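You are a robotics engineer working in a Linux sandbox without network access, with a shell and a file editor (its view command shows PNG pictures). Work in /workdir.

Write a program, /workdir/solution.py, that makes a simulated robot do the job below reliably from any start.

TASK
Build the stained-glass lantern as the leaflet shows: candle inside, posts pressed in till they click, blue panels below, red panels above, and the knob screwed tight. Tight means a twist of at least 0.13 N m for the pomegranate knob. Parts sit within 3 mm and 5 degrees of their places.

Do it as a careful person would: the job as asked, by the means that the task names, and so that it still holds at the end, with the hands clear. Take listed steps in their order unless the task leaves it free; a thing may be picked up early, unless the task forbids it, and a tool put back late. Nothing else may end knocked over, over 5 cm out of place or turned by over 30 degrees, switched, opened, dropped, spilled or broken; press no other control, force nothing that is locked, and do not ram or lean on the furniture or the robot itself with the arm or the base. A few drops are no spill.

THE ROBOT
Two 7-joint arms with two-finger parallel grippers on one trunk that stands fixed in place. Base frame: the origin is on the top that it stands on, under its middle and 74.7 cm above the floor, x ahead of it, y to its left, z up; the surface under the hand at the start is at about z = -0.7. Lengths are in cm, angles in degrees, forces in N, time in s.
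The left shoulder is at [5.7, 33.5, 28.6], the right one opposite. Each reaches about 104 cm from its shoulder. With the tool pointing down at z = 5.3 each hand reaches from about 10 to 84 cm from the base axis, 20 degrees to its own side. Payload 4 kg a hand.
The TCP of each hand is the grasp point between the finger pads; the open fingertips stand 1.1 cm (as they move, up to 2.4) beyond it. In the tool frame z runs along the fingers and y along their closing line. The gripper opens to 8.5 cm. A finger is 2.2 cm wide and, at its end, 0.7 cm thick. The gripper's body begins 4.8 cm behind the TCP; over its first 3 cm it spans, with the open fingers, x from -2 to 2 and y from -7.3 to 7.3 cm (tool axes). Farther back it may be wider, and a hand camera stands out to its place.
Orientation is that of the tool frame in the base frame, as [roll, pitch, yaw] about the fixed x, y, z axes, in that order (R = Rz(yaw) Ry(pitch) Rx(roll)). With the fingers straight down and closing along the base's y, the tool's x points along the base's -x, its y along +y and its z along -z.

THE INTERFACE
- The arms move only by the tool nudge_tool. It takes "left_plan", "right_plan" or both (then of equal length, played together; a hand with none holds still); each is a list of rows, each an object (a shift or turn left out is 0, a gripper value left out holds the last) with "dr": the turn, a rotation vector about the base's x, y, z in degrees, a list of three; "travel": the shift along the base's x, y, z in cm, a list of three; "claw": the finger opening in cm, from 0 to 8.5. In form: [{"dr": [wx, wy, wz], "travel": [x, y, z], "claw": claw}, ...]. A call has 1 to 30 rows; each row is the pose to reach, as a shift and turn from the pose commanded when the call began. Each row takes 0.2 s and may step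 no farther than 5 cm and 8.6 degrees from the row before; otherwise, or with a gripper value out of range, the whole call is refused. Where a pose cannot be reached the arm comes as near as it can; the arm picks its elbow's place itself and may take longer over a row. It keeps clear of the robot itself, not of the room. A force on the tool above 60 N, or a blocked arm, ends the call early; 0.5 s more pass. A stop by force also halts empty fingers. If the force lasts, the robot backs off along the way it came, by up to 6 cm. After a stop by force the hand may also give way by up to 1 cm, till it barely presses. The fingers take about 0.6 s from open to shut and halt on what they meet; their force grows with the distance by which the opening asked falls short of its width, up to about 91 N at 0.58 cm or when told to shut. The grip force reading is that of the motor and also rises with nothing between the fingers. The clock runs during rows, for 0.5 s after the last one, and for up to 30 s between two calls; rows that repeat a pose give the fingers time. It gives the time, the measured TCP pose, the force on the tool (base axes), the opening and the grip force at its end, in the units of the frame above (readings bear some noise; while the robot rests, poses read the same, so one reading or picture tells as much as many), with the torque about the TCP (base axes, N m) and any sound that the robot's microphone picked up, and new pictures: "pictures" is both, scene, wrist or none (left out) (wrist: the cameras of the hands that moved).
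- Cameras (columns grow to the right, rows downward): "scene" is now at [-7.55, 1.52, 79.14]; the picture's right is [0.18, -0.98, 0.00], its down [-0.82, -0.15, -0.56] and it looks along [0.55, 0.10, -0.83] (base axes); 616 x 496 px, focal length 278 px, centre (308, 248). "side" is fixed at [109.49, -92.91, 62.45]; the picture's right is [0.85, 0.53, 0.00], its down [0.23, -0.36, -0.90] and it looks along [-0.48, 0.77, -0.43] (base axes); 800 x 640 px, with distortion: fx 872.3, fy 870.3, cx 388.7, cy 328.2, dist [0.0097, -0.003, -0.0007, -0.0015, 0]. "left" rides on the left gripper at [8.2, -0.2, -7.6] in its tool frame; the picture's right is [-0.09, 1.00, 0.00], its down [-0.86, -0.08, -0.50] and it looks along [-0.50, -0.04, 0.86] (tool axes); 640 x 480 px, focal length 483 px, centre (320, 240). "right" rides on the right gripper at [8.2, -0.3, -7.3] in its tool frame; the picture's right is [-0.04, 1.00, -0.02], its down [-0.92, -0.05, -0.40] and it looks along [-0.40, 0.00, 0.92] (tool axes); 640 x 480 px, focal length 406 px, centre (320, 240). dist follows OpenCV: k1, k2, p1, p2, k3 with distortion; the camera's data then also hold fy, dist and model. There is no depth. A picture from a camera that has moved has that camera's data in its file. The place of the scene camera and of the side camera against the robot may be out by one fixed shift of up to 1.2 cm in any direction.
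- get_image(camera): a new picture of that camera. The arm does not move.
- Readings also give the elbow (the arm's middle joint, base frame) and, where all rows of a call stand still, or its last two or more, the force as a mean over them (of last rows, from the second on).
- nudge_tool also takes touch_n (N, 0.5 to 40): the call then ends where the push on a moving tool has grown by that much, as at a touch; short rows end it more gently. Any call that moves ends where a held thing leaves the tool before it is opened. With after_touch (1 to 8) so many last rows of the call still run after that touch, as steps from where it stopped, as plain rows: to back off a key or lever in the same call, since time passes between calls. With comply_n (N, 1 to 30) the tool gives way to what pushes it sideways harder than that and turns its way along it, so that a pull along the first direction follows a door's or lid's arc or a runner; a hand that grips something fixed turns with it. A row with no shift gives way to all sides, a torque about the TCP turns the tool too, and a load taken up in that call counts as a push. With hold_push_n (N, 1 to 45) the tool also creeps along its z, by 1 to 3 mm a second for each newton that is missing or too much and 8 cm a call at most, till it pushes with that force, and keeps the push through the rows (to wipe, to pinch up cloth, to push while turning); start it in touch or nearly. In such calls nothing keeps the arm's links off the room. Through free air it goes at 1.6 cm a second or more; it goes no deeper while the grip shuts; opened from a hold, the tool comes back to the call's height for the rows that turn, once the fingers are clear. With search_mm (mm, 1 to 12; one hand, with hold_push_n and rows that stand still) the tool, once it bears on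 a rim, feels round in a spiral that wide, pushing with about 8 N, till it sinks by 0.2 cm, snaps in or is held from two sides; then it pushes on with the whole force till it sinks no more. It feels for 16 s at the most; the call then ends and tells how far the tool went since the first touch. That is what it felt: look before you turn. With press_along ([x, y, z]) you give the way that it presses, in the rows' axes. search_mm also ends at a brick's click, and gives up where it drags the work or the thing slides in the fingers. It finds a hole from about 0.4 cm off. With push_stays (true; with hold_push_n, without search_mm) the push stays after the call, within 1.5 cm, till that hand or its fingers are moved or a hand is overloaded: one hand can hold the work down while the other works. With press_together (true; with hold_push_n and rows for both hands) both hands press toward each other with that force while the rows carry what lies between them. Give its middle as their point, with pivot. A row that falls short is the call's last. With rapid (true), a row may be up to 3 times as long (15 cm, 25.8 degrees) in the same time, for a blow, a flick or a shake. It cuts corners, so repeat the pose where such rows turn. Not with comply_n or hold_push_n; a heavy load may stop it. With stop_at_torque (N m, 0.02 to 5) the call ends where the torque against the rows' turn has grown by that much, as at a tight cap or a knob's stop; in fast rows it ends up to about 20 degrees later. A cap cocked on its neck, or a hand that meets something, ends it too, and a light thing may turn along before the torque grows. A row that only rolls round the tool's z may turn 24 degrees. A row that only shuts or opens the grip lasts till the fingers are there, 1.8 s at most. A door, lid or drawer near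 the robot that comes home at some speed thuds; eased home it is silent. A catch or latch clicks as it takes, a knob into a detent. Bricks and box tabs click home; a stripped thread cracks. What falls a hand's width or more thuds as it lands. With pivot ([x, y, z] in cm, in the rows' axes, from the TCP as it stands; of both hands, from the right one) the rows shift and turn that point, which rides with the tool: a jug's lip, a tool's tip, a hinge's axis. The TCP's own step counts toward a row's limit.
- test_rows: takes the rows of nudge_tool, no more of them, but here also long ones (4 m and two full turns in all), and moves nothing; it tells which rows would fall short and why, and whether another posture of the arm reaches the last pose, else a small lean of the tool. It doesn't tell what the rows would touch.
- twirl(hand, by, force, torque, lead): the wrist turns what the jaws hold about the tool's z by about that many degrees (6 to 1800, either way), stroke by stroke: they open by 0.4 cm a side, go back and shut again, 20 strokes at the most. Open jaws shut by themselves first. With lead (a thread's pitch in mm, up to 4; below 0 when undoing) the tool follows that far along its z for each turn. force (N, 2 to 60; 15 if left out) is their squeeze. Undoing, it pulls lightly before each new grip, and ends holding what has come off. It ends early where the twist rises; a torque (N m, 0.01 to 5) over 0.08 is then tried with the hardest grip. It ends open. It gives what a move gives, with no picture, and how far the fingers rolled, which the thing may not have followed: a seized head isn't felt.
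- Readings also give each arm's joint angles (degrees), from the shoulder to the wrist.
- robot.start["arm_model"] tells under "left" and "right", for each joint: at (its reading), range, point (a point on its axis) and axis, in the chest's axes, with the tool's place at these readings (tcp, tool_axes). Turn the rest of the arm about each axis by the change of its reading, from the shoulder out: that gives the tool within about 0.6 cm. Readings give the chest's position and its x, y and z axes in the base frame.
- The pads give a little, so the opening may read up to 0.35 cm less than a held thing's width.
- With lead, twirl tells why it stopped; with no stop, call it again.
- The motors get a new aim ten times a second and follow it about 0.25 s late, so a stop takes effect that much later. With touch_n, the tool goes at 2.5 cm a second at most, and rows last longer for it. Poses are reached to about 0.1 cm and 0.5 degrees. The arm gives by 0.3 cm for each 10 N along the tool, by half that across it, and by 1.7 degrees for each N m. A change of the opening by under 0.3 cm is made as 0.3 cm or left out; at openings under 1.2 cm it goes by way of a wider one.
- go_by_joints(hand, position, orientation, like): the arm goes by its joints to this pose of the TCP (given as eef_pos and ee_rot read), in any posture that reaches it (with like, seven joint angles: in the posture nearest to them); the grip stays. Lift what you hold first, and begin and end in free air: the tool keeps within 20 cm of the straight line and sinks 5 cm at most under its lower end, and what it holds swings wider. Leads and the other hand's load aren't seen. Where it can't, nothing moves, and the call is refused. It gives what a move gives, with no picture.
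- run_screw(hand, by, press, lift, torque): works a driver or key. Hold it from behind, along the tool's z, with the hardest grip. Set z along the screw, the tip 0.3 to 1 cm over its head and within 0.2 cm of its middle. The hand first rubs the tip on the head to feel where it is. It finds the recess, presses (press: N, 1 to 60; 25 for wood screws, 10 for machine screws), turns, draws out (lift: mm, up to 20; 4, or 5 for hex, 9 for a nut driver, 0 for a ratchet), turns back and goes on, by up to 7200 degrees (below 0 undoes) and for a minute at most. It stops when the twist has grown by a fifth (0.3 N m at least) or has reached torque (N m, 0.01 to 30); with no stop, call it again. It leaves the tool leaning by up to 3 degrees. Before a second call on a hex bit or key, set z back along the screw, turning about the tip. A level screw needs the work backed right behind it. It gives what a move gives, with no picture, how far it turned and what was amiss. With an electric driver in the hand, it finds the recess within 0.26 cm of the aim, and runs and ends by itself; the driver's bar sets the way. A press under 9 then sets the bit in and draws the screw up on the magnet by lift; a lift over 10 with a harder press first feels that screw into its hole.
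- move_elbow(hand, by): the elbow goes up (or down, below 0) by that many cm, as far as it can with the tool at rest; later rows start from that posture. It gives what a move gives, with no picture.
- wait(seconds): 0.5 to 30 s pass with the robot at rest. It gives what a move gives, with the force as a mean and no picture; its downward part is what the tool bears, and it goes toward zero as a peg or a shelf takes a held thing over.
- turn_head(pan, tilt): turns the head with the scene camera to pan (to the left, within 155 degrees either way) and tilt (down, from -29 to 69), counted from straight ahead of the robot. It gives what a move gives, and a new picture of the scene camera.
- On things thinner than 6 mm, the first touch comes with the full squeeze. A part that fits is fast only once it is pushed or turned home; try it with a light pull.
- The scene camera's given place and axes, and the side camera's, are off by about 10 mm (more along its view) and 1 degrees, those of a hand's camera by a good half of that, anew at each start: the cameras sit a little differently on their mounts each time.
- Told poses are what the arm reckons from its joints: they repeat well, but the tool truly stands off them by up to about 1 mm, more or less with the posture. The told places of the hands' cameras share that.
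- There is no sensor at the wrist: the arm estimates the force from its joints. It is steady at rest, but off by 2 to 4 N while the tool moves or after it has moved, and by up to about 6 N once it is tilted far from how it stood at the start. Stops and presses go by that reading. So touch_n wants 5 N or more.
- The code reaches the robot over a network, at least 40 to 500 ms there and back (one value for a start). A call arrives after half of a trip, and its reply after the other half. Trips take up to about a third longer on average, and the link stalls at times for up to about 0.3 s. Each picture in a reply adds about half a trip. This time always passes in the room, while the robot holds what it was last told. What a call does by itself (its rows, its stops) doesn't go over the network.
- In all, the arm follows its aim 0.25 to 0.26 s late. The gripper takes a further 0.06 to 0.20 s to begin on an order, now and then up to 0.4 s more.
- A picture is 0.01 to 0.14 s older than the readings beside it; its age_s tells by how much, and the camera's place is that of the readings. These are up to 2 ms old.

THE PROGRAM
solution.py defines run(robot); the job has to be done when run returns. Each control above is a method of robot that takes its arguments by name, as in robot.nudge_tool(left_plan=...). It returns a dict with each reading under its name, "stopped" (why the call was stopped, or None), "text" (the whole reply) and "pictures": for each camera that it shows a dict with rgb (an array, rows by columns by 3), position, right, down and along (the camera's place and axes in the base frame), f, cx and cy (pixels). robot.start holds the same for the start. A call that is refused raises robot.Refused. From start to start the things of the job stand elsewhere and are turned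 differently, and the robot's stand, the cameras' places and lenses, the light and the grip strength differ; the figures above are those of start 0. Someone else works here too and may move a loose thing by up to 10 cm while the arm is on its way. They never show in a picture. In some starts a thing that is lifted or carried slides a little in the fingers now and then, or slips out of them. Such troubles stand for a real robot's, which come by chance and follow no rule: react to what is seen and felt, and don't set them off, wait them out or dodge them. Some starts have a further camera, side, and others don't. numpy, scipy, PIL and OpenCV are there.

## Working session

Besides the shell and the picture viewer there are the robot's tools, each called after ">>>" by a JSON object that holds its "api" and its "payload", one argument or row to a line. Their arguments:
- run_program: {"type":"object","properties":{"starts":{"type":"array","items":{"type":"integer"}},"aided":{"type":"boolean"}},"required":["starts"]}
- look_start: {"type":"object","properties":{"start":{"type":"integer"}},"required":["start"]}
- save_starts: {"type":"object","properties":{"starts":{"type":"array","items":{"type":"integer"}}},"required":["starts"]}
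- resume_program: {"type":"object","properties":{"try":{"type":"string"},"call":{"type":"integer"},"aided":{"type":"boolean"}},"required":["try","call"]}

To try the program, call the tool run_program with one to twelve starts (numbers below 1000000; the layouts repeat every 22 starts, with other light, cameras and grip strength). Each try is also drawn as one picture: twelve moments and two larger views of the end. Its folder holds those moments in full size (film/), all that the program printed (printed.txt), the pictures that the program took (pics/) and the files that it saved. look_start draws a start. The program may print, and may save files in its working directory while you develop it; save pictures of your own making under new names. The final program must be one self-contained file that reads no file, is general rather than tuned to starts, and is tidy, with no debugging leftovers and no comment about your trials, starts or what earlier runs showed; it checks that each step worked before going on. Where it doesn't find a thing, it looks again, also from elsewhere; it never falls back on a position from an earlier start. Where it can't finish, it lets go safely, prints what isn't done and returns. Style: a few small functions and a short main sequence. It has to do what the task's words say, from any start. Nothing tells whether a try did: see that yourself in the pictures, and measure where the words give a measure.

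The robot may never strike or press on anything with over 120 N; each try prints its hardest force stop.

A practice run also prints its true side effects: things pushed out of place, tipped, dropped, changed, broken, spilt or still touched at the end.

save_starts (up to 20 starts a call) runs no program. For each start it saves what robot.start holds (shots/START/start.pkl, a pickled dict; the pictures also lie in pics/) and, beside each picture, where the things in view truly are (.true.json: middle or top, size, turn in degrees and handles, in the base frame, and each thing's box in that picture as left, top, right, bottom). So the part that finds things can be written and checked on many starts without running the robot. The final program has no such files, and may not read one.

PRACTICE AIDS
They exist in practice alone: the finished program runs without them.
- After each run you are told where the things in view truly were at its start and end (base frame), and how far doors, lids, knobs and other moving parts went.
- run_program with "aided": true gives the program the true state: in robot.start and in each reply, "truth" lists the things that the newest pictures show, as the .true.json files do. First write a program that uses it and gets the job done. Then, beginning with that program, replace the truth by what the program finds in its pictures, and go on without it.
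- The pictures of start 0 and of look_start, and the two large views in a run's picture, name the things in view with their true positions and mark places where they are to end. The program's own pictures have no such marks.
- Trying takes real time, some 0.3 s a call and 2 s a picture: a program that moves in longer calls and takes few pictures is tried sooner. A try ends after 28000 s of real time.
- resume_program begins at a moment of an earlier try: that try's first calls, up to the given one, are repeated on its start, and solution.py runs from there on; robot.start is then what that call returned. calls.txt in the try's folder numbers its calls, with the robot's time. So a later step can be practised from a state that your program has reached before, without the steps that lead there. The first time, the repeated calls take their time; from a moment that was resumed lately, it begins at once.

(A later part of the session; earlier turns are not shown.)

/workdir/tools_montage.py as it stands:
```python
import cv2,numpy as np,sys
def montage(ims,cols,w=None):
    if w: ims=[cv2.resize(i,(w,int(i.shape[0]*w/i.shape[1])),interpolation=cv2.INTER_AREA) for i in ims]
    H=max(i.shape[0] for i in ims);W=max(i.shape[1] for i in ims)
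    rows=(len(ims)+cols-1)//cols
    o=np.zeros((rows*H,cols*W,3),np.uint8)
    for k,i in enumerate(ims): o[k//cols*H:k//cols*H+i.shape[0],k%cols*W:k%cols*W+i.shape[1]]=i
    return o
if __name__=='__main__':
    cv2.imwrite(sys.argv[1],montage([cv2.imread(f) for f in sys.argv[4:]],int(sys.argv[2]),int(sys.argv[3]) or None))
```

View /workdir/tmp/sd0.png

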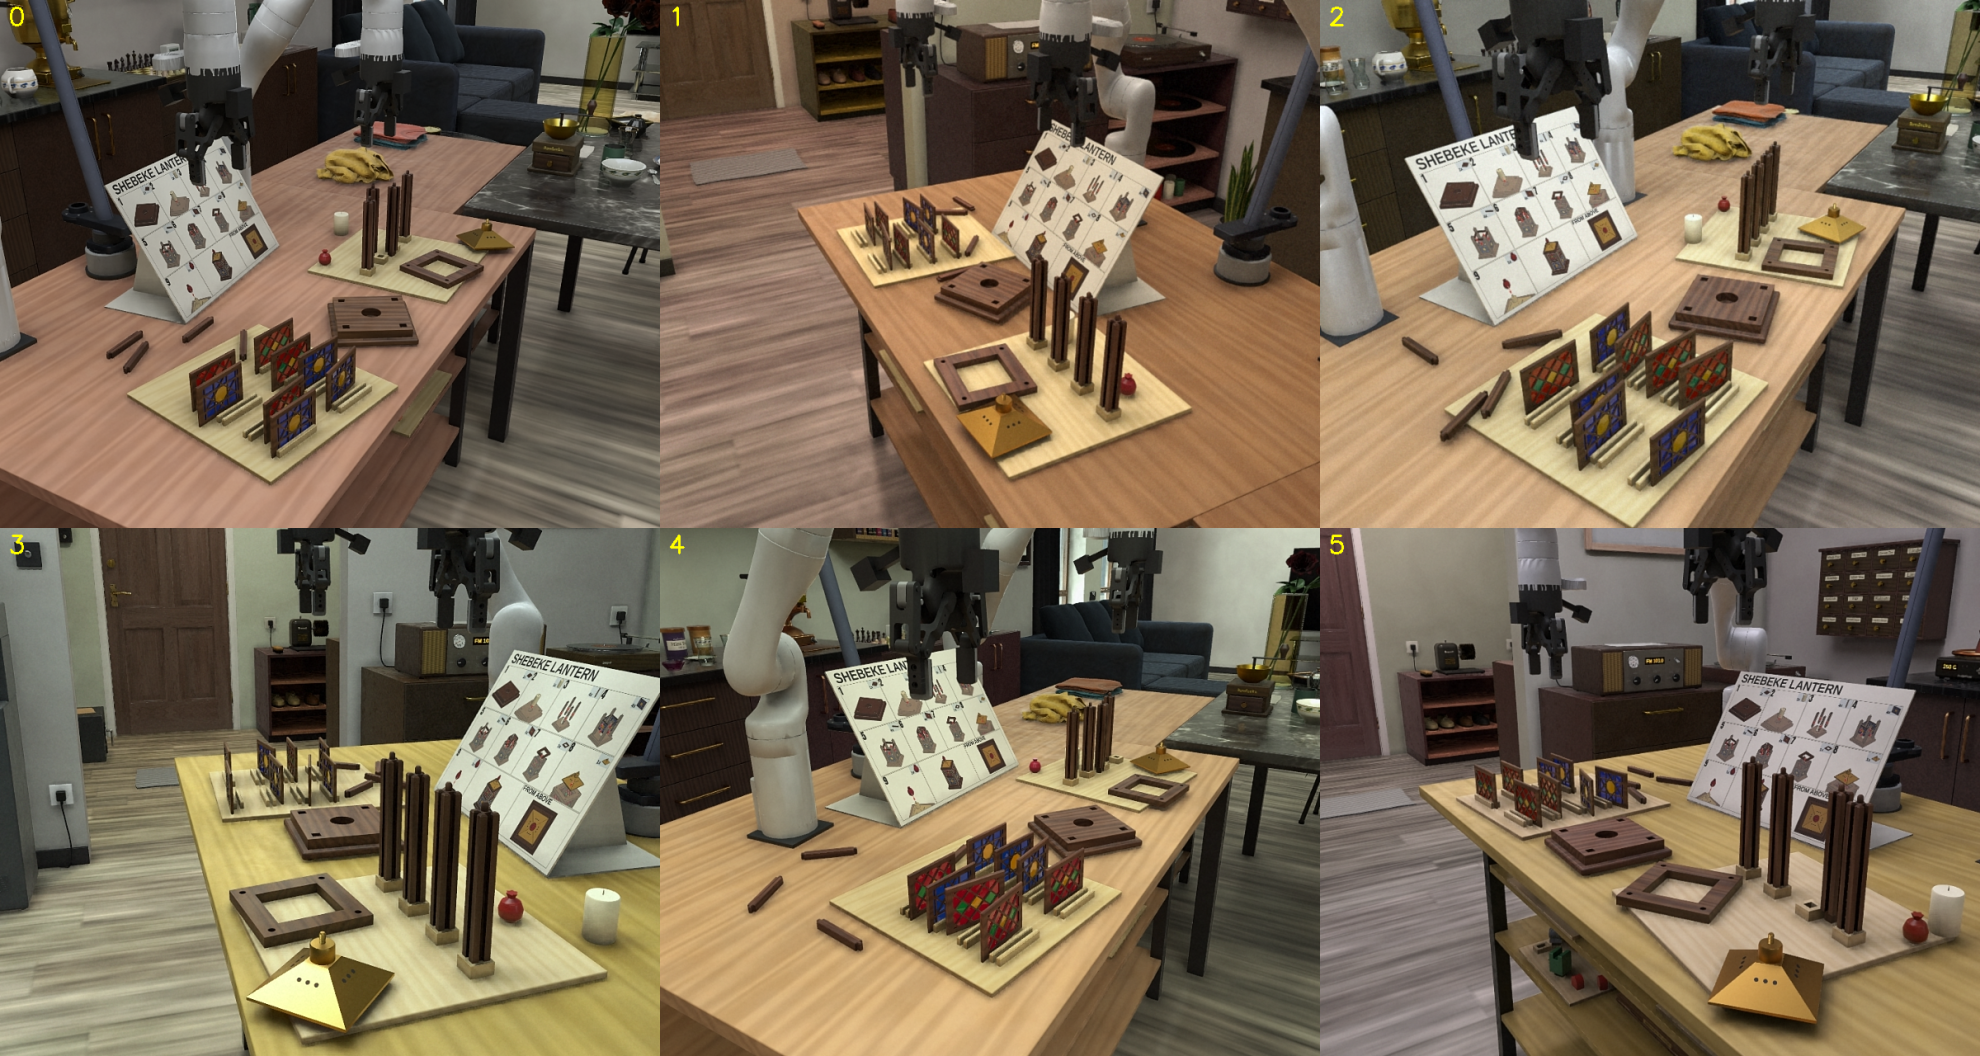

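View /workdir/tmp/sd1.png

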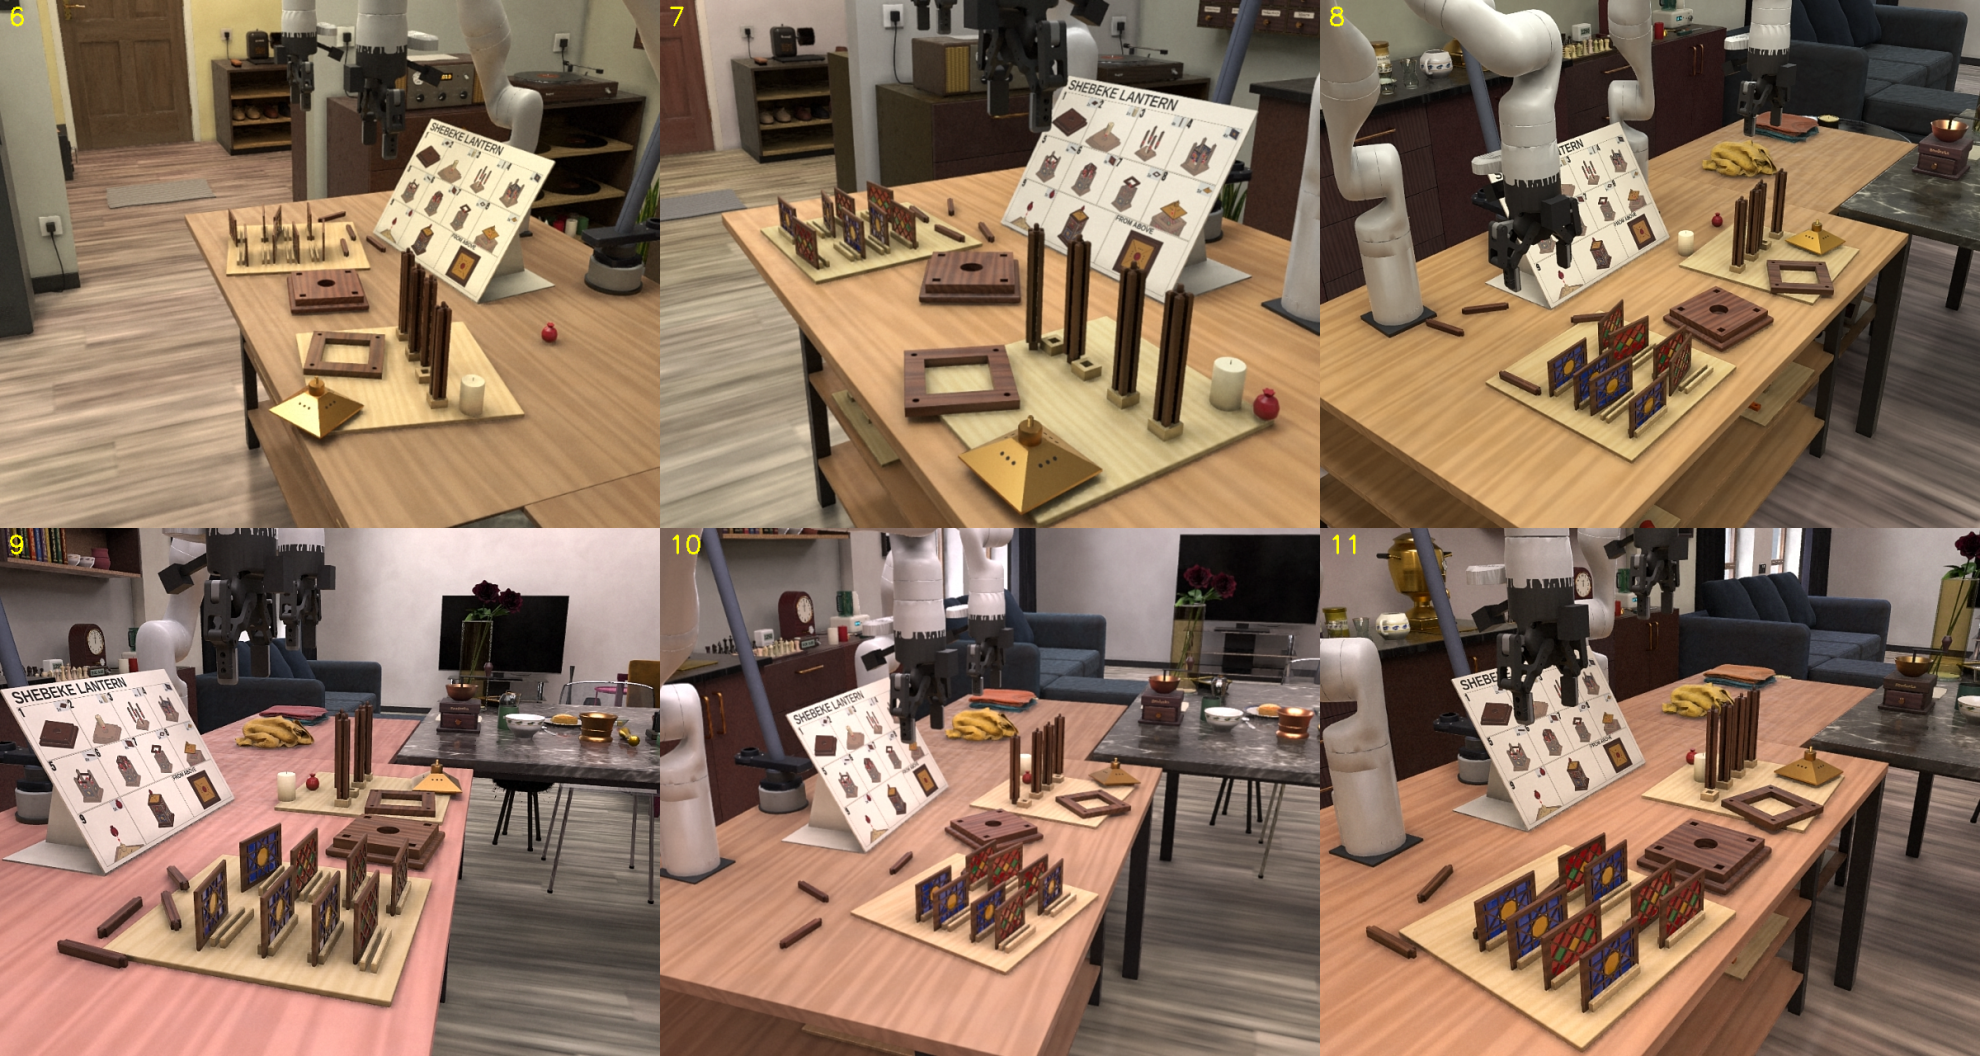

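View /workdir/tmp/sd2.png

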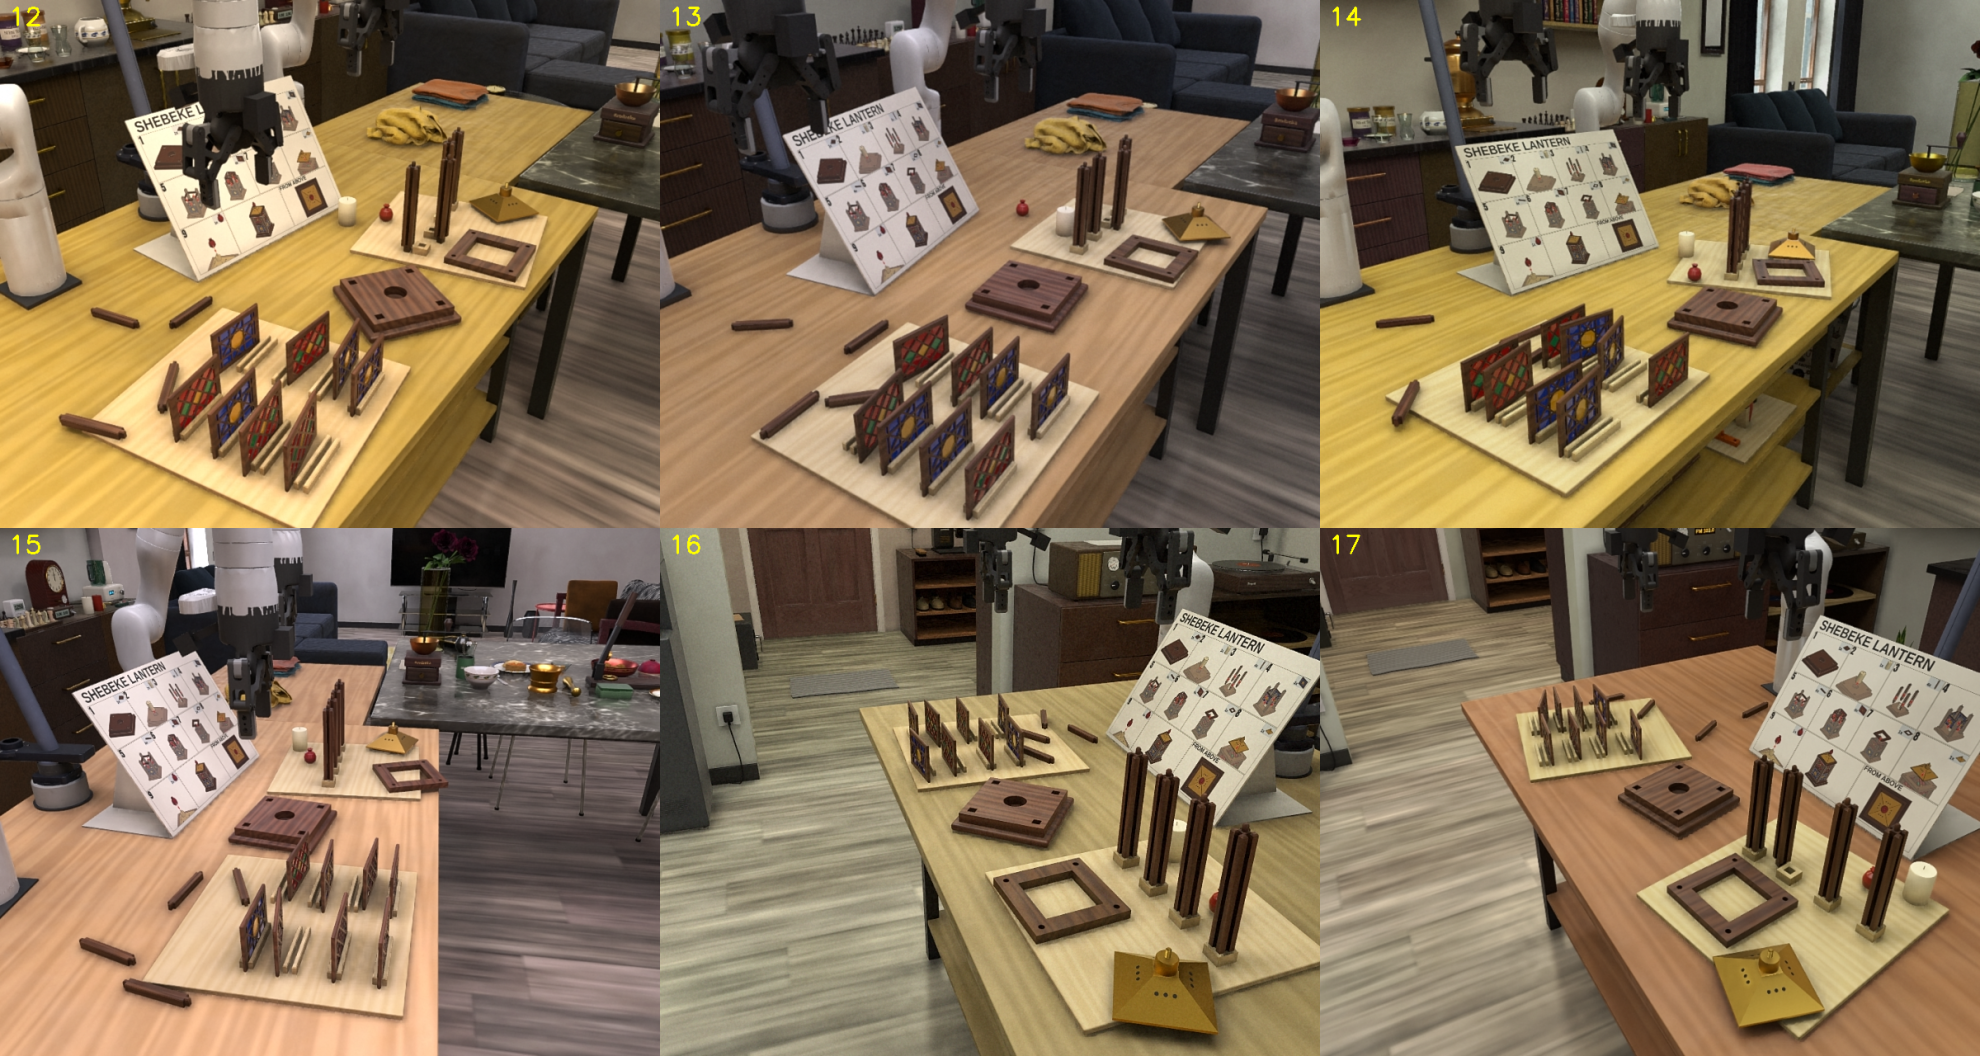

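```bash
cd /workdir; grep -v "^ " tmp/list.txt | sed 's/(480, 640)//g; s/(496, 616)//; s/(640, 800)//' | tail -15; for k in base candle "top frame" roof; do grep "$k" tmp/list.txt | sed 's/\[\]//' ; done; grep -v "base\|candle\|top frame\|roof\|cross rail\|scene" tmp/list.txt
```

```text
9 [44.49, 11.69, 29.87] [49.22, -23.07, 27.85] [1.6, 53.6] {'scene': (301, ), 'right': (440, ), 'left': (434, ), 'side': (750, )}
10 [43.21, 15.8, 27.16] [51.6, -27.34, 28.89] [-4.8, 59.4] {'scene': (295, ), 'right': (450, ), 'left': (408, ), 'side': (872, )}
11 [36.88, 7.46, 34.64] [42.82, -33.45, 27.48] [-6.4, 56.8] {'scene': (254, ), 'right': (458, ), 'left': (416, ), 'side': (750, )}
12 [45.33, 7.93, 34.38] [48.02, -25.48, 25.6] [-1.7, 63.3] {'scene': (306, ), 'right': (397, ), 'left': (450, ), 'side': (758, )}
13 [44.22, 12.54, 28.69] [45.14, -30.2, 31.29] [1.9, 55.1] {'scene': (261, ), 'right': (432, ), 'left': (385, ), 'side': (765, )}
14 [44.72, 10.56, 30.54] [42.4, -17.94, 34.17] [2.7, 56.1] {'scene': (261, ), 'right': (448, ), 'left': (431, ), 'side': (714, )}
15 [44.83, 10.13, 30.08] [47.34, -26.63, 26.7] [-0.7, 50.7] {'scene': (296, ), 'right': (460, ), 'left': (386, ), 'side': (690, )}
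16 [40.83, 21.13, 35.02] [50.69, -19.76, 28.37] [16.9, 50.0] {'scene': (270, ), 'right': (392, ), 'left': (435, ), 'side': (804, )}
17 [43.94, 13.63, 33.52] [46.26, -28.64, 26.08] [-1.7, 57.0] {'scene': (268, ), 'right': (381, ), 'left': (440, ), 'side': (722, )}
18 [36.88, 7.58, 32.89] [46.64, -27.94, 33.01] [0.3, 58.5] {'scene': (284, ), 'right': (422, ), 'left': (403, ), 'side': (775, )}
19 [37.56, 1.74, 26.34] [52.27, -42.41, 26.02] [-16.0, 53.8] {'scene': (253, ), 'right': (411, ), 'left': (444, ), 'side': (779, )}
20 [43.61, 14.59, 28.07] [47.81, -36.92, 27.41] [-6.4, 55.0] {'scene': (252, ), 'right': (401, ), 'left': (472, ), 'side': (708, )}
21 [54.02, 5.67, 32.56] [45.93, -35.47, 27.09] [-7.7, 56.0] {'scene': (304, ), 'right': (474, ), 'left': (432, ), 'side': (881, )}
22 [49.25, 23.06, 31.05] [42.13, -18.46, 32.02] [9.3, 55.9] {'scene': (297, ), 'right': (444, ), 'left': (436, ), 'side': (760, )}
23 [45.86, -3.62, 35.91] [43.31, -46.73, 28.74] [-14.4, 51.2] {'scene': (284, ), 'right': (448, ), 'left': (456, ), 'side': (864, )}
     lantern base [57.4, 6.8, 0.7] [14.7, 14.7, 2.8] 35.0 0 [-0.7, 2.1] 
     lantern base [49.7, -15.7, 0.9] [15.2, 15.2, 2.9] -64.0 0 [-0.5, 2.4] 
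     lantern base [53.4, 2.0, 1.4] [14.7, 14.7, 2.8] -73.0 0 [0.0, 2.8] 
     lantern base [47.7, -7.0, 1.4] [15.3, 15.3, 2.9] 89.0 0 [0.0, 2.9] 
     lantern base [53.7, -14.6, 0.8] [14.5, 14.5, 2.8] 47.0 0 [-0.6, 2.2] 
     lantern base [56.1, -8.0, 1.4] [15.5, 15.5, 3.0] 176.0 0 [-0.1, 2.9] 
     lantern base [56.9, -11.1, 0.6] [14.7, 14.7, 2.8] -100.0 0 [-0.8, 2.0] 
     lantern base [45.4, 3.5, 0.9] [14.5, 14.5, 2.8] 64.0 0 [-0.5, 2.3] 
     lantern base [53.7, 5.6, 0.7] [15.1, 15.1, 2.9] -96.0 0 [-0.7, 2.2] 
     lantern base [61.9, 1.4, 0.6] [15.2, 15.2, 2.9] -6.0 0 [-0.8, 2.1] 
     lantern base [50.5, 2.2, 1.1] [14.5, 14.5, 2.8] 57.0 0 [-0.3, 2.5] 
     lantern base [55.9, -13.3, 1.1] [15.5, 15.5, 3.0] -7.0 0 [-0.4, 2.6] 
     lantern base [58.1, -2.5, 0.8] [15.5, 15.5, 3.0] -33.0 0 [-0.7, 2.3] 
     lantern base [55.4, 2.6, 0.4] [14.7, 14.7, 2.8] -171.0 0 [-1.0, 1.8] 
     lantern base [65.3, 4.2, 0.6] [14.6, 14.6, 2.8] -76.0 0 [-0.8, 2.0] 
     lantern base [46.9, -8.5, 1.1] [15.5, 15.5, 3.0] 79.0 0 [-0.3, 2.6] 
     lantern base [53.8, 8.3, 1.3] [15.6, 15.6, 3.0] -34.0 0 [-0.2, 2.8] 
     lantern base [50.3, 0.5, 1.2] [14.8, 14.8, 2.8] -159.0 0 [-0.3, 2.6] 
     lantern base [56.0, -0.1, 0.9] [15.0, 15.0, 2.9] -180.0 0 [-0.6, 2.3] 
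     lantern base [49.5, -14.3, 0.5] [15.1, 15.1, 2.9] 74.0 0 [-1.0, 1.9] 
     lantern base [42.0, -4.4, 1.1] [14.6, 14.6, 2.8] -83.0 0 [-0.3, 2.5] 
     lantern base [48.4, -7.3, 0.8] [14.5, 14.5, 2.8] 30.0 0 [-0.6, 2.2] 
     lantern base [57.4, 6.8, 0.7] [14.7, 14.7, 2.8] 35.0 0 [-0.7, 2.1] 
     lantern base [49.7, -15.7, 0.9] [15.2, 15.2, 2.9] -64.0 0 [-0.5, 2.4] 
     lantern candle [30.4, 42.4, 1.7] [3.4, 3.4, 4.9] -156.0 0 [-0.7, 4.2] 
     lantern candle [46.0, 4.5, 2.8] [3.5, 3.5, 5.1] 28.0 0 [0.3, 5.3] 
     lantern candle [35.1, 21.0, 3.2] [3.4, 3.4, 4.9] 172.0 0 [0.7, 5.6] 
     lantern candle [29.0, 29.7, 2.5] [3.5, 3.5, 5.1] 176.0 0 [0.0, 5.1] 
     lantern candle [40.7, 18.6, 2.5] [3.3, 3.3, 4.8] 139.0 0 [0.1, 5.0] 
     lantern candle [36.7, 39.2, 3.3] [3.6, 3.6, 5.2] 138.0 0 [0.7, 5.9] 
     lantern candle [47.6, 32.2, 2.4] [3.4, 3.4, 4.9] 30.0 0 [0.0, 4.9] 
     lantern candle [34.5, 45.7, 2.7] [3.3, 3.3, 4.8] 33.0 0 [0.2, 5.1] 
     lantern candle [30.5, 24.9, 1.8] [3.5, 3.5, 5.0] 151.0 0 [-0.7, 4.3] 
     lantern candle [38.6, 19.9, 2.5] [3.5, 3.5, 5.1] -85.0 0 [-0.1, 5.0] 
     lantern candle [42.3, 40.8, 2.8] [3.4, 3.4, 4.8] -75.0 0 [0.4, 5.3] 
     lantern candle [42.9, 16.8, 3.0] [3.6, 3.6, 5.2] 34.0 0 [0.4, 5.6] 
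     lantern candle [34.5, 18.0, 1.9] [3.6, 3.6, 5.2] -19.0 0 [-0.7, 4.5] 
     lantern candle [47.8, 26.6, 2.2] [3.4, 3.4, 4.9] -56.0 0 [-0.2, 4.7] 
     lantern candle [40.7, 25.2, 2.4] [3.4, 3.4, 4.9] 68.0 0 [-0.1, 4.8] 
     lantern candle [43.5, 30.2, 3.0] [3.6, 3.6, 5.2] 73.0 0 [0.5, 5.6] 
     lantern candle [35.2, 25.7, 3.2] [3.6, 3.6, 5.2] 19.0 0 [0.6, 5.8] 
     lantern candle [30.7, 34.8, 3.0] [3.4, 3.4, 4.9] 84.0 0 [0.5, 5.4] 
     lantern candle [39.7, 31.1, 2.7] [3.5, 3.5, 5.0] 20.0 0 [0.2, 5.2] 
     lantern candle [48.3, 6.9, 2.3] [3.5, 3.5, 5.0] -36.0 0 [-0.2, 4.8] 
     lantern candle [37.8, 23.9, 2.9] [3.4, 3.4, 4.9] 180.0 0 [0.4, 5.3] 
     lantern candle [38.8, 10.6, 1.8] [3.3, 3.3, 4.8] 171.0 0 [-0.6, 4.3] 
     lantern candle [30.4, 42.4, 1.7] [3.4, 3.4, 4.9] -156.0 0 [-0.7, 4.2] 
     lantern candle [46.0, 4.5, 2.8] [3.5, 3.5, 5.1] 28.0 0 [0.3, 5.3] 
     top frame [59.3, 33.9, 0.7] [12.2, 12.2, 1.2] -14.0 0 [0.0, 1.3] 
     top frame [63.1, 8.0, 0.9] [12.7, 12.7, 1.3] -96.0 0 [0.3, 1.5] 
     top frame [56.0, 24.6, 1.3] [12.3, 12.3, 1.2] -164.0 0 [0.7, 1.9] 
     top frame [59.6, 16.7, 1.4] [12.8, 12.8, 1.3] -81.0 0 [0.7, 2.0] 
     top frame [59.9, 10.1, 0.7] [12.0, 12.0, 1.2] 77.0 0 [0.1, 1.3] 
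     top frame [56.5, 13.3, 1.4] [13.0, 13.0, 1.3] 120.0 0 [0.7, 2.0] 
     top frame [60.5, 13.0, 0.6] [12.3, 12.3, 1.2] -113.0 0 [0.0, 1.2] 
     top frame [58.7, 29.3, 0.8] [12.1, 12.1, 1.2] -19.0 0 [0.2, 1.4] 
     top frame [57.0, 29.6, 0.7] [12.6, 12.6, 1.3] 37.0 0 [0.0, 1.3] 
     top frame [60.5, 22.2, 0.6] [12.6, 12.6, 1.3] 97.0 0 [-0.1, 1.2] 
     top frame [64.5, 25.1, 1.0] [12.1, 12.1, 1.2] 138.0 0 [0.4, 1.6] 
     top frame [59.9, 8.7, 1.0] [12.9, 12.9, 1.3] 153.0 0 [0.4, 1.7] 
     top frame [64.1, 21.0, 0.8] [12.9, 12.9, 1.3] 95.0 0 [0.1, 1.4] 
     top frame [65.6, 25.7, 0.4] [12.3, 12.3, 1.2] 2.0 0 [-0.2, 1.0] 
     top frame [62.6, 28.4, 0.5] [12.1, 12.1, 1.2] -53.0 0 [-0.1, 1.1] 
     top frame [69.8, 15.3, 1.1] [12.9, 12.9, 1.3] 108.0 0 [0.5, 1.7] 
     top frame [54.2, 32.3, 1.2] [13.0, 13.0, 1.3] -80.0 0 [0.6, 1.9] 
     top frame [53.8, 25.7, 1.1] [12.3, 12.3, 1.2] -167.0 0 [0.5, 1.7] 
     top frame [60.3, 25.8, 0.8] [12.5, 12.5, 1.2] -44.0 0 [0.2, 1.4] 
     top frame [65.4, 1.3, 0.4] [12.6, 12.6, 1.3] 32.0 0 [-0.2, 1.1] 
     top frame [56.9, 13.9, 1.0] [12.2, 12.2, 1.2] -43.0 0 [0.4, 1.6] 
     top frame [68.2, 11.6, 0.8] [12.1, 12.1, 1.2] 63.0 0 [0.2, 1.4] 
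     top frame [59.3, 33.9, 0.7] [12.2, 12.2, 1.2] -14.0 0 [0.0, 1.3] 
     top frame [63.1, 8.0, 0.9] [12.7, 12.7, 1.3] -96.0 0 [0.3, 1.5] 
     lantern roof [61.8, 52.6, 2.8] [9.6, 9.6, 6.1] 136.0 6 [-0.9, 6.6] 
     lantern roof [66.2, 19.9, 3.4] [9.9, 9.9, 6.3] 93.0 0 [0.3, 6.6] 
     lantern roof [55.9, 39.7, 3.8] [9.6, 9.6, 6.1] 79.0 0 [0.7, 6.9] 
     lantern roof [61.1, 33.8, 3.9] [10.0, 10.0, 6.4] 136.0 0 [0.7, 7.1] 
     lantern roof [58.8, 27.1, 3.1] [9.5, 9.5, 6.0] 50.0 0 [0.1, 6.2] 
     lantern roof [62.7, 36.7, 3.9] [10.2, 10.2, 6.5] 38.0 0 [0.7, 7.2] 
     lantern roof [69.2, 26.8, 3.0] [9.6, 9.6, 6.1] -147.0 0 [0.0, 6.1] 
     lantern roof [58.9, 46.2, 3.3] [9.5, 9.5, 6.0] -80.0 0 [0.2, 6.3] 
     lantern roof [51.0, 47.0, 3.2] [9.9, 9.9, 6.3] -6.0 0 [0.0, 6.3] 
     lantern roof [65.5, 35.9, 3.1] [9.9, 9.9, 6.3] 99.0 0 [-0.1, 6.3] 
     lantern roof [64.6, 44.2, 3.2] [9.5, 9.5, 6.1] -50.0 6 [-0.5, 7.0] 
     lantern roof [61.6, 28.7, 3.6] [10.2, 10.2, 6.5] 72.0 0 [0.4, 6.9] 
     lantern roof [58.2, 40.8, 3.3] [10.2, 10.2, 6.5] 59.0 0 [0.1, 6.6] 
     lantern roof [67.3, 41.9, 2.8] [9.6, 9.6, 6.1] 133.0 0 [-0.2, 5.9] 
     lantern roof [57.1, 40.8, 3.0] [9.5, 9.5, 6.1] -63.0 0 [-0.1, 6.0] 
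     lantern roof [66.0, 34.1, 3.7] [10.1, 10.1, 6.4] 70.0 0 [0.5, 6.9] 
     lantern roof [49.0, 50.7, 3.8] [10.2, 10.2, 6.5] -114.0 0 [0.6, 7.1] 
     lantern roof [57.0, 40.0, 3.6] [9.7, 9.7, 6.2] -100.0 0 [0.5, 6.7] 
     lantern roof [63.6, 43.8, 3.3] [9.8, 9.8, 6.2] 59.0 0 [0.2, 6.4] 
     lantern roof [63.7, 25.4, 2.9] [9.9, 9.9, 6.3] 73.0 0 [-0.2, 6.1] 
     lantern roof [61.4, 38.6, 3.5] [9.5, 9.5, 6.1] 179.0 0 [0.4, 6.5] 
     lantern roof [73.4, 28.3, 3.2] [9.5, 9.5, 6.0] -95.0 0 [0.2, 6.2] 
     lantern roof [61.8, 52.5, 2.8] [9.6, 9.6, 6.1] 136.0 6 [-0.9, 6.6] 
     lantern roof [66.2, 19.9, 3.4] [9.9, 9.9, 6.3] 93.0 0 [0.3, 6.6] 
```

```bash
cd /workdir; mkdir -p dev; cat > dev/lib0.py <<'E'
import numpy as np, cv2, pickle, time
from scipy.spatial.transform import Rotation as Rot
DOWN=np.diag([-1.,1.,-1.])
def rz(a): return Rot.from_euler('z',a,degrees=True).as_matrix()
def ry(a): return Rot.from_euler('y',a,degrees=True).as_matrix()
def rx(a): return Rot.from_euler('x',a,degrees=True).as_matrix()
class Arm:
    def __init__(s,robot,name):
        s.robot,s.name,s.last=robot,name,robot.start
        pic=robot.start['pictures'].get(name)
        if pic is None:
            s.last=robot.get_image(camera=name); pic=s.last['pictures'][name]
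        s.cp=s.R.T@(np.array(pic['position'])-s.p)
        s.cR=s.R.T@np.array([pic['right'],pic['down'],pic['along']]).T
    @property
    def p(s): return np.array(s.last[s.name+'_eef_pos'])
    @property
    def R(s): return Rot.from_euler('xyz',s.last[s.name+'_ee_rot'],degrees=True).as_matrix()
    def nudge(s,rows,**k):
        s.last=s.robot.nudge_tool(**{s.name+'_plan':rows},**k); return s.last
    def go(s,p=None,R=None,claw=None,step=4.,**k):
        d=np.zeros(3) if p is None else np.array(p,float)-s.p
        w=np.zeros(3) if R is None else Rot.from_matrix(R@s.R.T).as_rotvec(degrees=True)
        n=int(max(1,np.ceil(np.linalg.norm(d)/step),np.ceil(np.linalg.norm(w)/8)))
        rows=[dict(travel=(d*i/n).tolist(),dr=(w*i/n).tolist()) for i in range(1,n+1)]
        if claw is not None:
            for r in rows: r['claw']=claw
        r=s.nudge(rows,**k)
        if r['stopped']: print('STOP',r['stopped'])
        return r
    def view(s,target,dist,yaw,tilt=0):
        R=rz(yaw)@ry(-tilt)@DOWN
        c=np.array(target)-dist*(R@s.cR[:,2])
        return c-R@s.cp,R
    def snap(s,tag):
        s.last=s.robot.get_image(camera=s.name)
        pic=dict(s.last['pictures'][s.name]); pic['p']=s.p; pic['R']=s.R; pic['truth']=s.last.get('truth')
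        pickle.dump(pic,open(tag+'.pkl','wb'))
        cv2.imwrite(tag+'.png',pic['rgb'][:,:,::-1])
        print(tag,s.p,s.last[s.name+'_ee_rot'],s.last[s.name+'_joint angles'])
        return pic
E
cat > dev/ex1.py <<'E'
def run(robot):
    L,R=Arm(robot,'left'),Arm(robot,'right')
    print(robot.start.get('truth'))
    R.go([45,-35,32])
    L.go([50,10,35],rz(90)@DOWN); print(L.last['text'])
    L.go([50,5,35],rz(180)@DOWN)
    L.go(*L.view([27,3,11],32,180,25)); L.snap('leaf0')
    L.go(*L.view([27,-4,16],20,180,25)); L.snap('leaf1')
    L.go(*L.view([27,10,16],20,180,25)); L.snap('leaf2')
    L.go(*L.view([30,10,7],20,180,20)); L.snap('leaf3')
    L.go(*L.view([30,-4,7],20,180,20)); L.snap('leaf4')
    L.go([50,5,35],rz(180)@DOWN)
    L.go([50,10,35],rz(90)@DOWN)
    L.go(*L.view([57.4,6.8,2],20,35,-20)); L.snap('base0')
    L.go(*L.view([57.4,6.8,2],18,35,0)); L.snap('base1')
    L.go(L.p+[0,0,25])
    L.go(*L.view([48,38,10],32,0,0)); L.snap('posts0')
    L.go(*L.view([48,38,10],32,90,0)); L.snap('posts1')
    L.go(*L.view([48,38,10],30,170,30)); L.snap('posts2')
    print(L.last['truth'])
    R.go(*R.view([43.3,-12.1,0.6],24,-54,0)); R.snap('rail0')
    R.go(*R.view([55,-20,5],24,0,0)); R.snap('pan0')
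    R.go(*R.view([55,-20,5],24,-90,0)); R.snap('pan1')
    R.go(*R.view([30,-23,0],24,-90,0)); R.snap('rail1')
    R.go(*R.view([30,-23,0],13,-70,0)); R.snap('rail2')
    R.go(*R.view([30,-23,0],13,-160,0)); R.snap('rail3')
E
cat dev/lib0.py dev/ex1.py > solution.py
```

```text
(no output)
```

>>> {"api": "run_program", "payload": {
  "starts": [0],
  "aided": true
}}

```text
start 0: the program crashed; ended at 10 s after 5 calls; force stops 0; side effects: none; picture: runs/003_start0/film.png
truly, at the start (base frame, cm): lantern base middle [57.4, 6.8, 0.7], turned 35.0 degrees; lantern candle middle [30.4, 42.4, 1.7], turned -156.0 degrees; blue lattice panel middle [64.3, -15.7, 3.3], turned -88.0 degrees; red lattice panel middle [48.7, -25.9, 3.3], turned 82.0 degrees; cross rail middle [43.3, -12.1, 0.6], turned -54.0 degrees; blue lattice panel middle [59.4, -14.3, 3.3], turned -100.0 degrees; red lattice panel middle [61.5, -26.4, 3.3], turned -94.0 degrees; cross rail middle [25.4, -21.5, -0.1], turned 96.0 degrees; blue lattice panel middle [64.3, -28.3, 3.3], turned 82.0 degrees; red lattice panel middle [50.5, -13.3, 3.3], turned -98.0 degrees; cross rail middle [32.6, -11.0, -0.1], turned 95.0 degrees; blue lattice panel middle [51.7, -28.2, 3.3], turned -96.0 degrees; red lattice panel middle [55.5, -15.8, 3.3], turned -98.0 degrees; cross rail middle [30.0, -23.4, -0.1], turned 112.0 degrees; top frame middle [59.3, 33.9, 0.7], turned -14.0 degrees; lantern roof middle [61.8, 52.6, 2.8], turned 136.0 degrees
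truly, at the end (base frame, cm): lantern base middle [57.4, 6.8, 0.7], turned 35.0 degrees; lantern candle middle [30.4, 42.4, 1.7], turned -156.0 degrees; blue lattice panel middle [64.3, -15.7, 3.3], turned -88.0 degrees; red lattice panel middle [48.7, -25.9, 3.3], turned 82.0 degrees; cross rail middle [43.3, -12.1, 0.6], turned -54.0 degrees; blue lattice panel middle [59.4, -14.3, 3.3], turned -100.0 degrees; red lattice panel middle [61.5, -26.4, 3.3], turned -94.0 degrees; cross rail middle [25.4, -21.5, -0.1], turned 96.0 degrees; blue lattice panel middle [64.3, -28.3, 3.3], turned 82.0 degrees; red lattice panel middle [50.5, -13.3, 3.3], turned -98.0 degrees; cross rail middle [32.6, -11.0, -0.1], turned 95.0 degrees; blue lattice panel middle [51.7, -28.2, 3.3], turned -96.0 degrees; red lattice panel middle [55.5, -15.8, 3.3], turned -98.0 degrees; cross rail middle [30.0, -23.4, -0.1], turned 112.0 degrees; top frame middle [59.3, 33.9, 0.7], turned -14.0 degrees; lantern roof middle [61.8, 52.6, 2.8], turned 136.0 degrees
op_z': [0.0, 6.6]}, {'name': 'red lattice panel', 'centre': [50.5, -13.3, 3.3], 'size': [8.7, 0.5, 6.6], 'yaw': -98.0, 'tilt': 0, 'foot_top_z': [0.0, 6.6]}, {'name': 'cross rail', 'centre': [32.6, -11.0, -0.1], 'size': [8.7, 1.1, 1.1], 'yaw': 95.0, 'tilt': 0, 'foot_top_z': [-0.7, 0.4]}, {'name': 'blue lattice panel', 'centre': [51.7, -28.2, 3.3], 'size': [8.7, 0.5, 6.6], 'yaw': -96.0, 'tilt': 0, 'foot_top_z': [0.0, 6.6]}, {'name': 'red lattice panel', 'centre': [55.5, -15.8, 3.3], 'size': [8.7, 0.5, 6.6], 'yaw': -98.0, 'tilt': 0, 'foot_top_z': [0.0, 6.6]}, {'name': 'cross rail', 'centre': [30.0, -23.4, -0.1], 'size': [8.7, 1.1, 1.1], 'yaw': 112.0, 'tilt': 0, 'foot_top_z': [-0.7, 0.4]}, {'name': 'top frame', 'centre': [59.3, 33.9, 0.7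], 'size': [12.2, 12.2, 1.2], 'yaw': -14.0, 'tilt': 0, 'foot_top_z': [0.0, 1.3]}, {'name': 'lantern roof', 'centre': [61.8, 52.6, 2.8], 'size': [9.6, 9.6, 6.1], 'yaw': 136.0, 'tilt': 6, 'foot_top_z': [-0.9, 6.6]}]
time_s: 5.4
left_eef_pos: [50.0, 9.91, 34.98]
left_ee_rot: [-180.0, 0.1, -90.0]
left_wrist_force: [-1.0, -0.5, 0.2]
left_moment: [0.13, 0.01, 0.02]
left_grip_width: 8.53
left_gripper_force: 0.0
left_joint angles: [6.1, 30.9, -40.9, 64.1, 19.7, 91.6, 47.8]
left_elbow: [27.18, 31.4, 64.89]
right_eef_pos: [45.03, -34.88, 31.98]
right_ee_rot: [180.0, 0.0, 179.9]
right_wrist_force: [2.3, 0.2, 0.9]
right_moment: [-0.19, 0.45, 0.07]
right_grip_width: 8.53
right_gripper_force: 0.0
right_joint angles: [-29.1, 14.3, -33.7, 90.2, 8.1, 77.9, 174.5]
right_elbow: [14.5, -38.5, 69.39]
left joints allow a turn about the tool's z of: [150.0, -240.0]
chest position: [-0.01, 0.01, 28.6]
chest axes: [[1.0, 0.0, 0.0], [0.0, 1.0, 0.0], [0.0, 0.0, 1.0]]
head pan, tilt: [10.2, 56.3]
Traceback (most recent call last):
  File "solution.py", line 48, in run
    L.go(*L.view([27,3,11],32,180,25)); L.snap('leaf0')
                                        ~~~~~~^^^^^^^^^
  File "solution.py", line 37, in snap
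    pic=dict(s.last['pictures'][s.name]); pic['p']=s.p; pic['R']=s.R; pic['truth']=s.last.get('truth')
                                                   ^^^
  File "solution.py", line 16, in p
    def p(s): return np.array(s.last[s.name+'_eef_pos'])
                              ~~~~~~^^^^^^^^^^^^^^^^^^^
KeyError: 'left_eef_pos'
```

```bash
cd /workdir; python3 - <<'E'
s=open('dev/lib0.py').read()
s=s.replace("""        s.last=s.robot.get_image(camera=s.name)
        pic=dict(s.last['pictures'][s.name]); pic['p']=s.p; pic['R']=s.R; pic['truth']=s.last.get('truth')""","""        r=s.robot.get_image(camera=s.name)
        pic=dict(r['pictures'][s.name]); pic['p']=s.p; pic['R']=s.R; pic['truth']=r.get('truth')""")
s=s.replace("s.last=robot.get_image(camera=name); pic=s.last['pictures'][name]","pic=robot.get_image(camera=name)['pictures'][name]")
open('dev/lib0.py','w').write(s)
s=open('dev/ex1.py').read()
s=s.replace("    print(robot.start.get('truth'))\n","").replace("    print(L.last['truth'])\n","").replace("; print(L.last['text'])","")
open('dev/ex1.py','w').write(s)
E
cat dev/lib0.py dev/ex1.py > solution.py
```

```text
(no output)
```

>>> {"api": "run_program", "payload": {
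  "starts": [0],
  "aided": true
}}

```text
start 0: the program ran to its end; ended at 58 s after 38 calls; force stops 0; side effects: none; picture: runs/004_start0/film.png
truly, at the start (base frame, cm): lantern base middle [57.4, 6.8, 0.7], turned 35.0 degrees; lantern candle middle [30.4, 42.4, 1.7], turned -156.0 degrees; blue lattice panel middle [64.3, -15.7, 3.3], turned -88.0 degrees; red lattice panel middle [48.7, -25.9, 3.3], turned 82.0 degrees; cross rail middle [43.3, -12.1, 0.6], turned -54.0 degrees; blue lattice panel middle [59.4, -14.3, 3.3], turned -100.0 degrees; red lattice panel middle [61.5, -26.4, 3.3], turned -94.0 degrees; cross rail middle [25.4, -21.5, -0.1], turned 96.0 degrees; blue lattice panel middle [64.3, -28.3, 3.3], turned 82.0 degrees; red lattice panel middle [50.5, -13.3, 3.3], turned -98.0 degrees; cross rail middle [32.6, -11.0, -0.1], turned 95.0 degrees; blue lattice panel middle [51.7, -28.2, 3.3], turned -96.0 degrees; red lattice panel middle [55.5, -15.8, 3.3], turned -98.0 degrees; cross rail middle [30.0, -23.4, -0.1], turned 112.0 degrees; top frame middle [59.3, 33.9, 0.7], turned -14.0 degrees; lantern roof middle [61.8, 52.6, 2.8], turned 136.0 degrees
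truly, at the end (base frame, cm): lantern base middle [57.4, 6.8, 0.7], turned 35.0 degrees; lantern candle middle [30.4, 42.4, 1.7], turned -156.0 degrees; blue lattice panel middle [64.3, -15.7, 3.3], turned -88.0 degrees; red lattice panel middle [48.7, -25.9, 3.3], turned 82.0 degrees; cross rail middle [43.3, -12.1, 0.6], turned -54.0 degrees; blue lattice panel middle [59.4, -14.3, 3.3], turned -100.0 degrees; red lattice panel middle [61.5, -26.4, 3.3], turned -94.0 degrees; cross rail middle [25.4, -21.5, -0.1], turned 96.0 degrees; blue lattice panel middle [64.3, -28.3, 3.3], turned 82.0 degrees; red lattice panel middle [50.5, -13.3, 3.3], turned -98.0 degrees; cross rail middle [32.6, -11.0, -0.1], turned 95.0 degrees; blue lattice panel middle [51.7, -28.2, 3.3], turned -96.0 degrees; red lattice panel middle [55.5, -15.8, 3.3], turned -98.0 degrees; cross rail middle [30.0, -23.4, -0.1], turned 112.0 degrees; top frame middle [59.3, 33.9, 0.7], turned -14.0 degrees; lantern roof middle [61.8, 52.6, 2.8], turned 136.0 degrees
leaf0 [42.58  1.24 26.  ] [-180.0, 24.6, -0.1] [22.3, 43.8, -23.3, 58.5, -0.4, 98.9, -42.1]
leaf1 [32.8  -5.2  24.21] [180.0, 25.0, -0.1] [29.9, 39.9, -26.6, 70.5, -3.0, 88.2, -52.7]
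leaf2 [32.7   8.96 23.97] [179.9, 25.2, 0.0] [13.8, 28.8, -25.9, 90.3, -3.5, 83.3, -38.0]
leaf3 [35.05  8.73 15.55] [180.0, 20.2, -0.2] [16.0, 34.1, -23.4, 96.6, 0.8, 67.8, -37.8]
leaf4 [35.11 -5.06 15.62] [179.9, 20.0, -0.1] [30.8, 43.6, -23.6, 78.0, 0.8, 74.0, -50.4]
base0 [58.07  8.74 11.87] [-180.0, -20.3, -145.1] [-1.6, 64.0, -50.9, 56.0, 25.9, 83.2, 108.9]
base1 [56.13  7.2   9.94] [179.7, -0.1, -144.9] [5.9, 53.5, -43.0, 76.0, 37.2, 65.0, 92.0]
posts0 [40.2  39.72 30.09] [-179.9, 0.4, 179.9] [-69.8, 22.6, -79.8, 99.4, 22.9, 77.0, 165.6]
posts1 [46.27 30.19 30.05] [180.0, -0.3, -90.1] [-31.3, 20.1, -48.5, 90.5, 15.1, 76.3, 71.1]
posts2 [60.17 33.24 23.76] [176.8, 25.9, -23.4] [0.6, 59.0, -10.0, 29.2, 13.9, 117.7, 18.5]
rail0 [ 42.82 -11.    15.4 ] [-180.0, -0.1, 125.8] [24.8, 26.7, -8.2, 103.0, 4.6, 50.7, 90.8]
pan0 [ 53.58 -19.43  19.74] [180.0, 0.2, -179.8] [3.4, 32.1, -19.9, 85.9, 11.7, 63.8, 154.6]
pan1 [ 55.35 -18.74  19.73] [-179.8, 0.1, 90.1] [17.6, 33.0, 2.6, 81.8, -1.6, 65.4, 75.4]
rail1 [ 30.42 -21.58  14.73] [179.8, 0.0, 90.0] [23.5, 9.7, -1.6, 131.2, 0.6, 39.0, 64.5]
rail2 [ 31.28 -25.74   4.55] [-180.0, -0.5, 109.7] [11.8, 27.1, -4.3, 139.5, 6.3, 13.5, 87.9]
rail3 [ 27.45 -24.29   4.77] [-179.8, 0.2, 20.2] [21.1, 25.1, -0.5, 145.0, -0.1, 10.1, -1.2]
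```

```bash
cd /workdir; ls runs/004_start0 runs/004_start0/*/; cat runs/004_start0/calls.txt | cut -c1-200 | head; cd runs/004_start0; python3 ../../tools_montage.py ../../tmp/a.png 2 960 leaf0.png leaf1.png leaf2.png leaf4.png
```

```text
runs/004_start0:
base0.pkl
base0.png
base1.pkl
base1.png
calls.txt
film
film.png
leaf0.pkl
leaf0.png
leaf1.pkl
leaf1.png
leaf2.pkl
leaf2.png
leaf3.pkl
leaf3.png
leaf4.pkl
leaf4.png
pan0.pkl
pan0.png
pan1.pkl
pan1.png
pics
posts0.pkl
posts0.png
posts1.pkl
posts1.png
posts2.pkl
posts2.png
printed.txt
rail0.pkl
rail0.png
rail1.pkl
rail1.png
rail2.pkl
rail2.png
rail3.pkl
rail3.png
solution.py

runs/004_start0/film/:
00_0s.png
01_5s.png
02_12s.png
03_17s.png
04_23s.png
05_28s.png
06_34s.png
07_40s.png
08_46s.png
09_53s.png
10_58s.png
11_58s.png

runs/004_start0/pics/:
000_left.json
000_left.png
000_right.json
000_right.png
000_scene.json
000_scene.png
000_side.json
000_side.png
006_left.json
006_left.png
009_left.json
009_left.png
011_left.json
011_left.png
013_left.json
013_left.png
016_left.json
016_left.png
021_left.json
021_left.png
024_left.json
024_left.png
028_left.json
028_left.png
030_left.json
030_left.png
033_left.json
033_left.png
035_right.json
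035_right.png
038_right.json
038_right.png
040_right.json
040_right.png
043_right.json
043_right.png
045_right.json
045_right.png
048_right.json
048_right.png
1 2.4 s nudge_tool
2 5.4 s nudge_tool
3 8.5 s nudge_tool
4 9.9 s nudge_tool
5 10.1 s get_image
6 11.5 s nudge_tool
7 11.7 s get_image
8 13.2 s nudge_tool
9 13.3 s get_image
10 14.7 s nudge_tool
```

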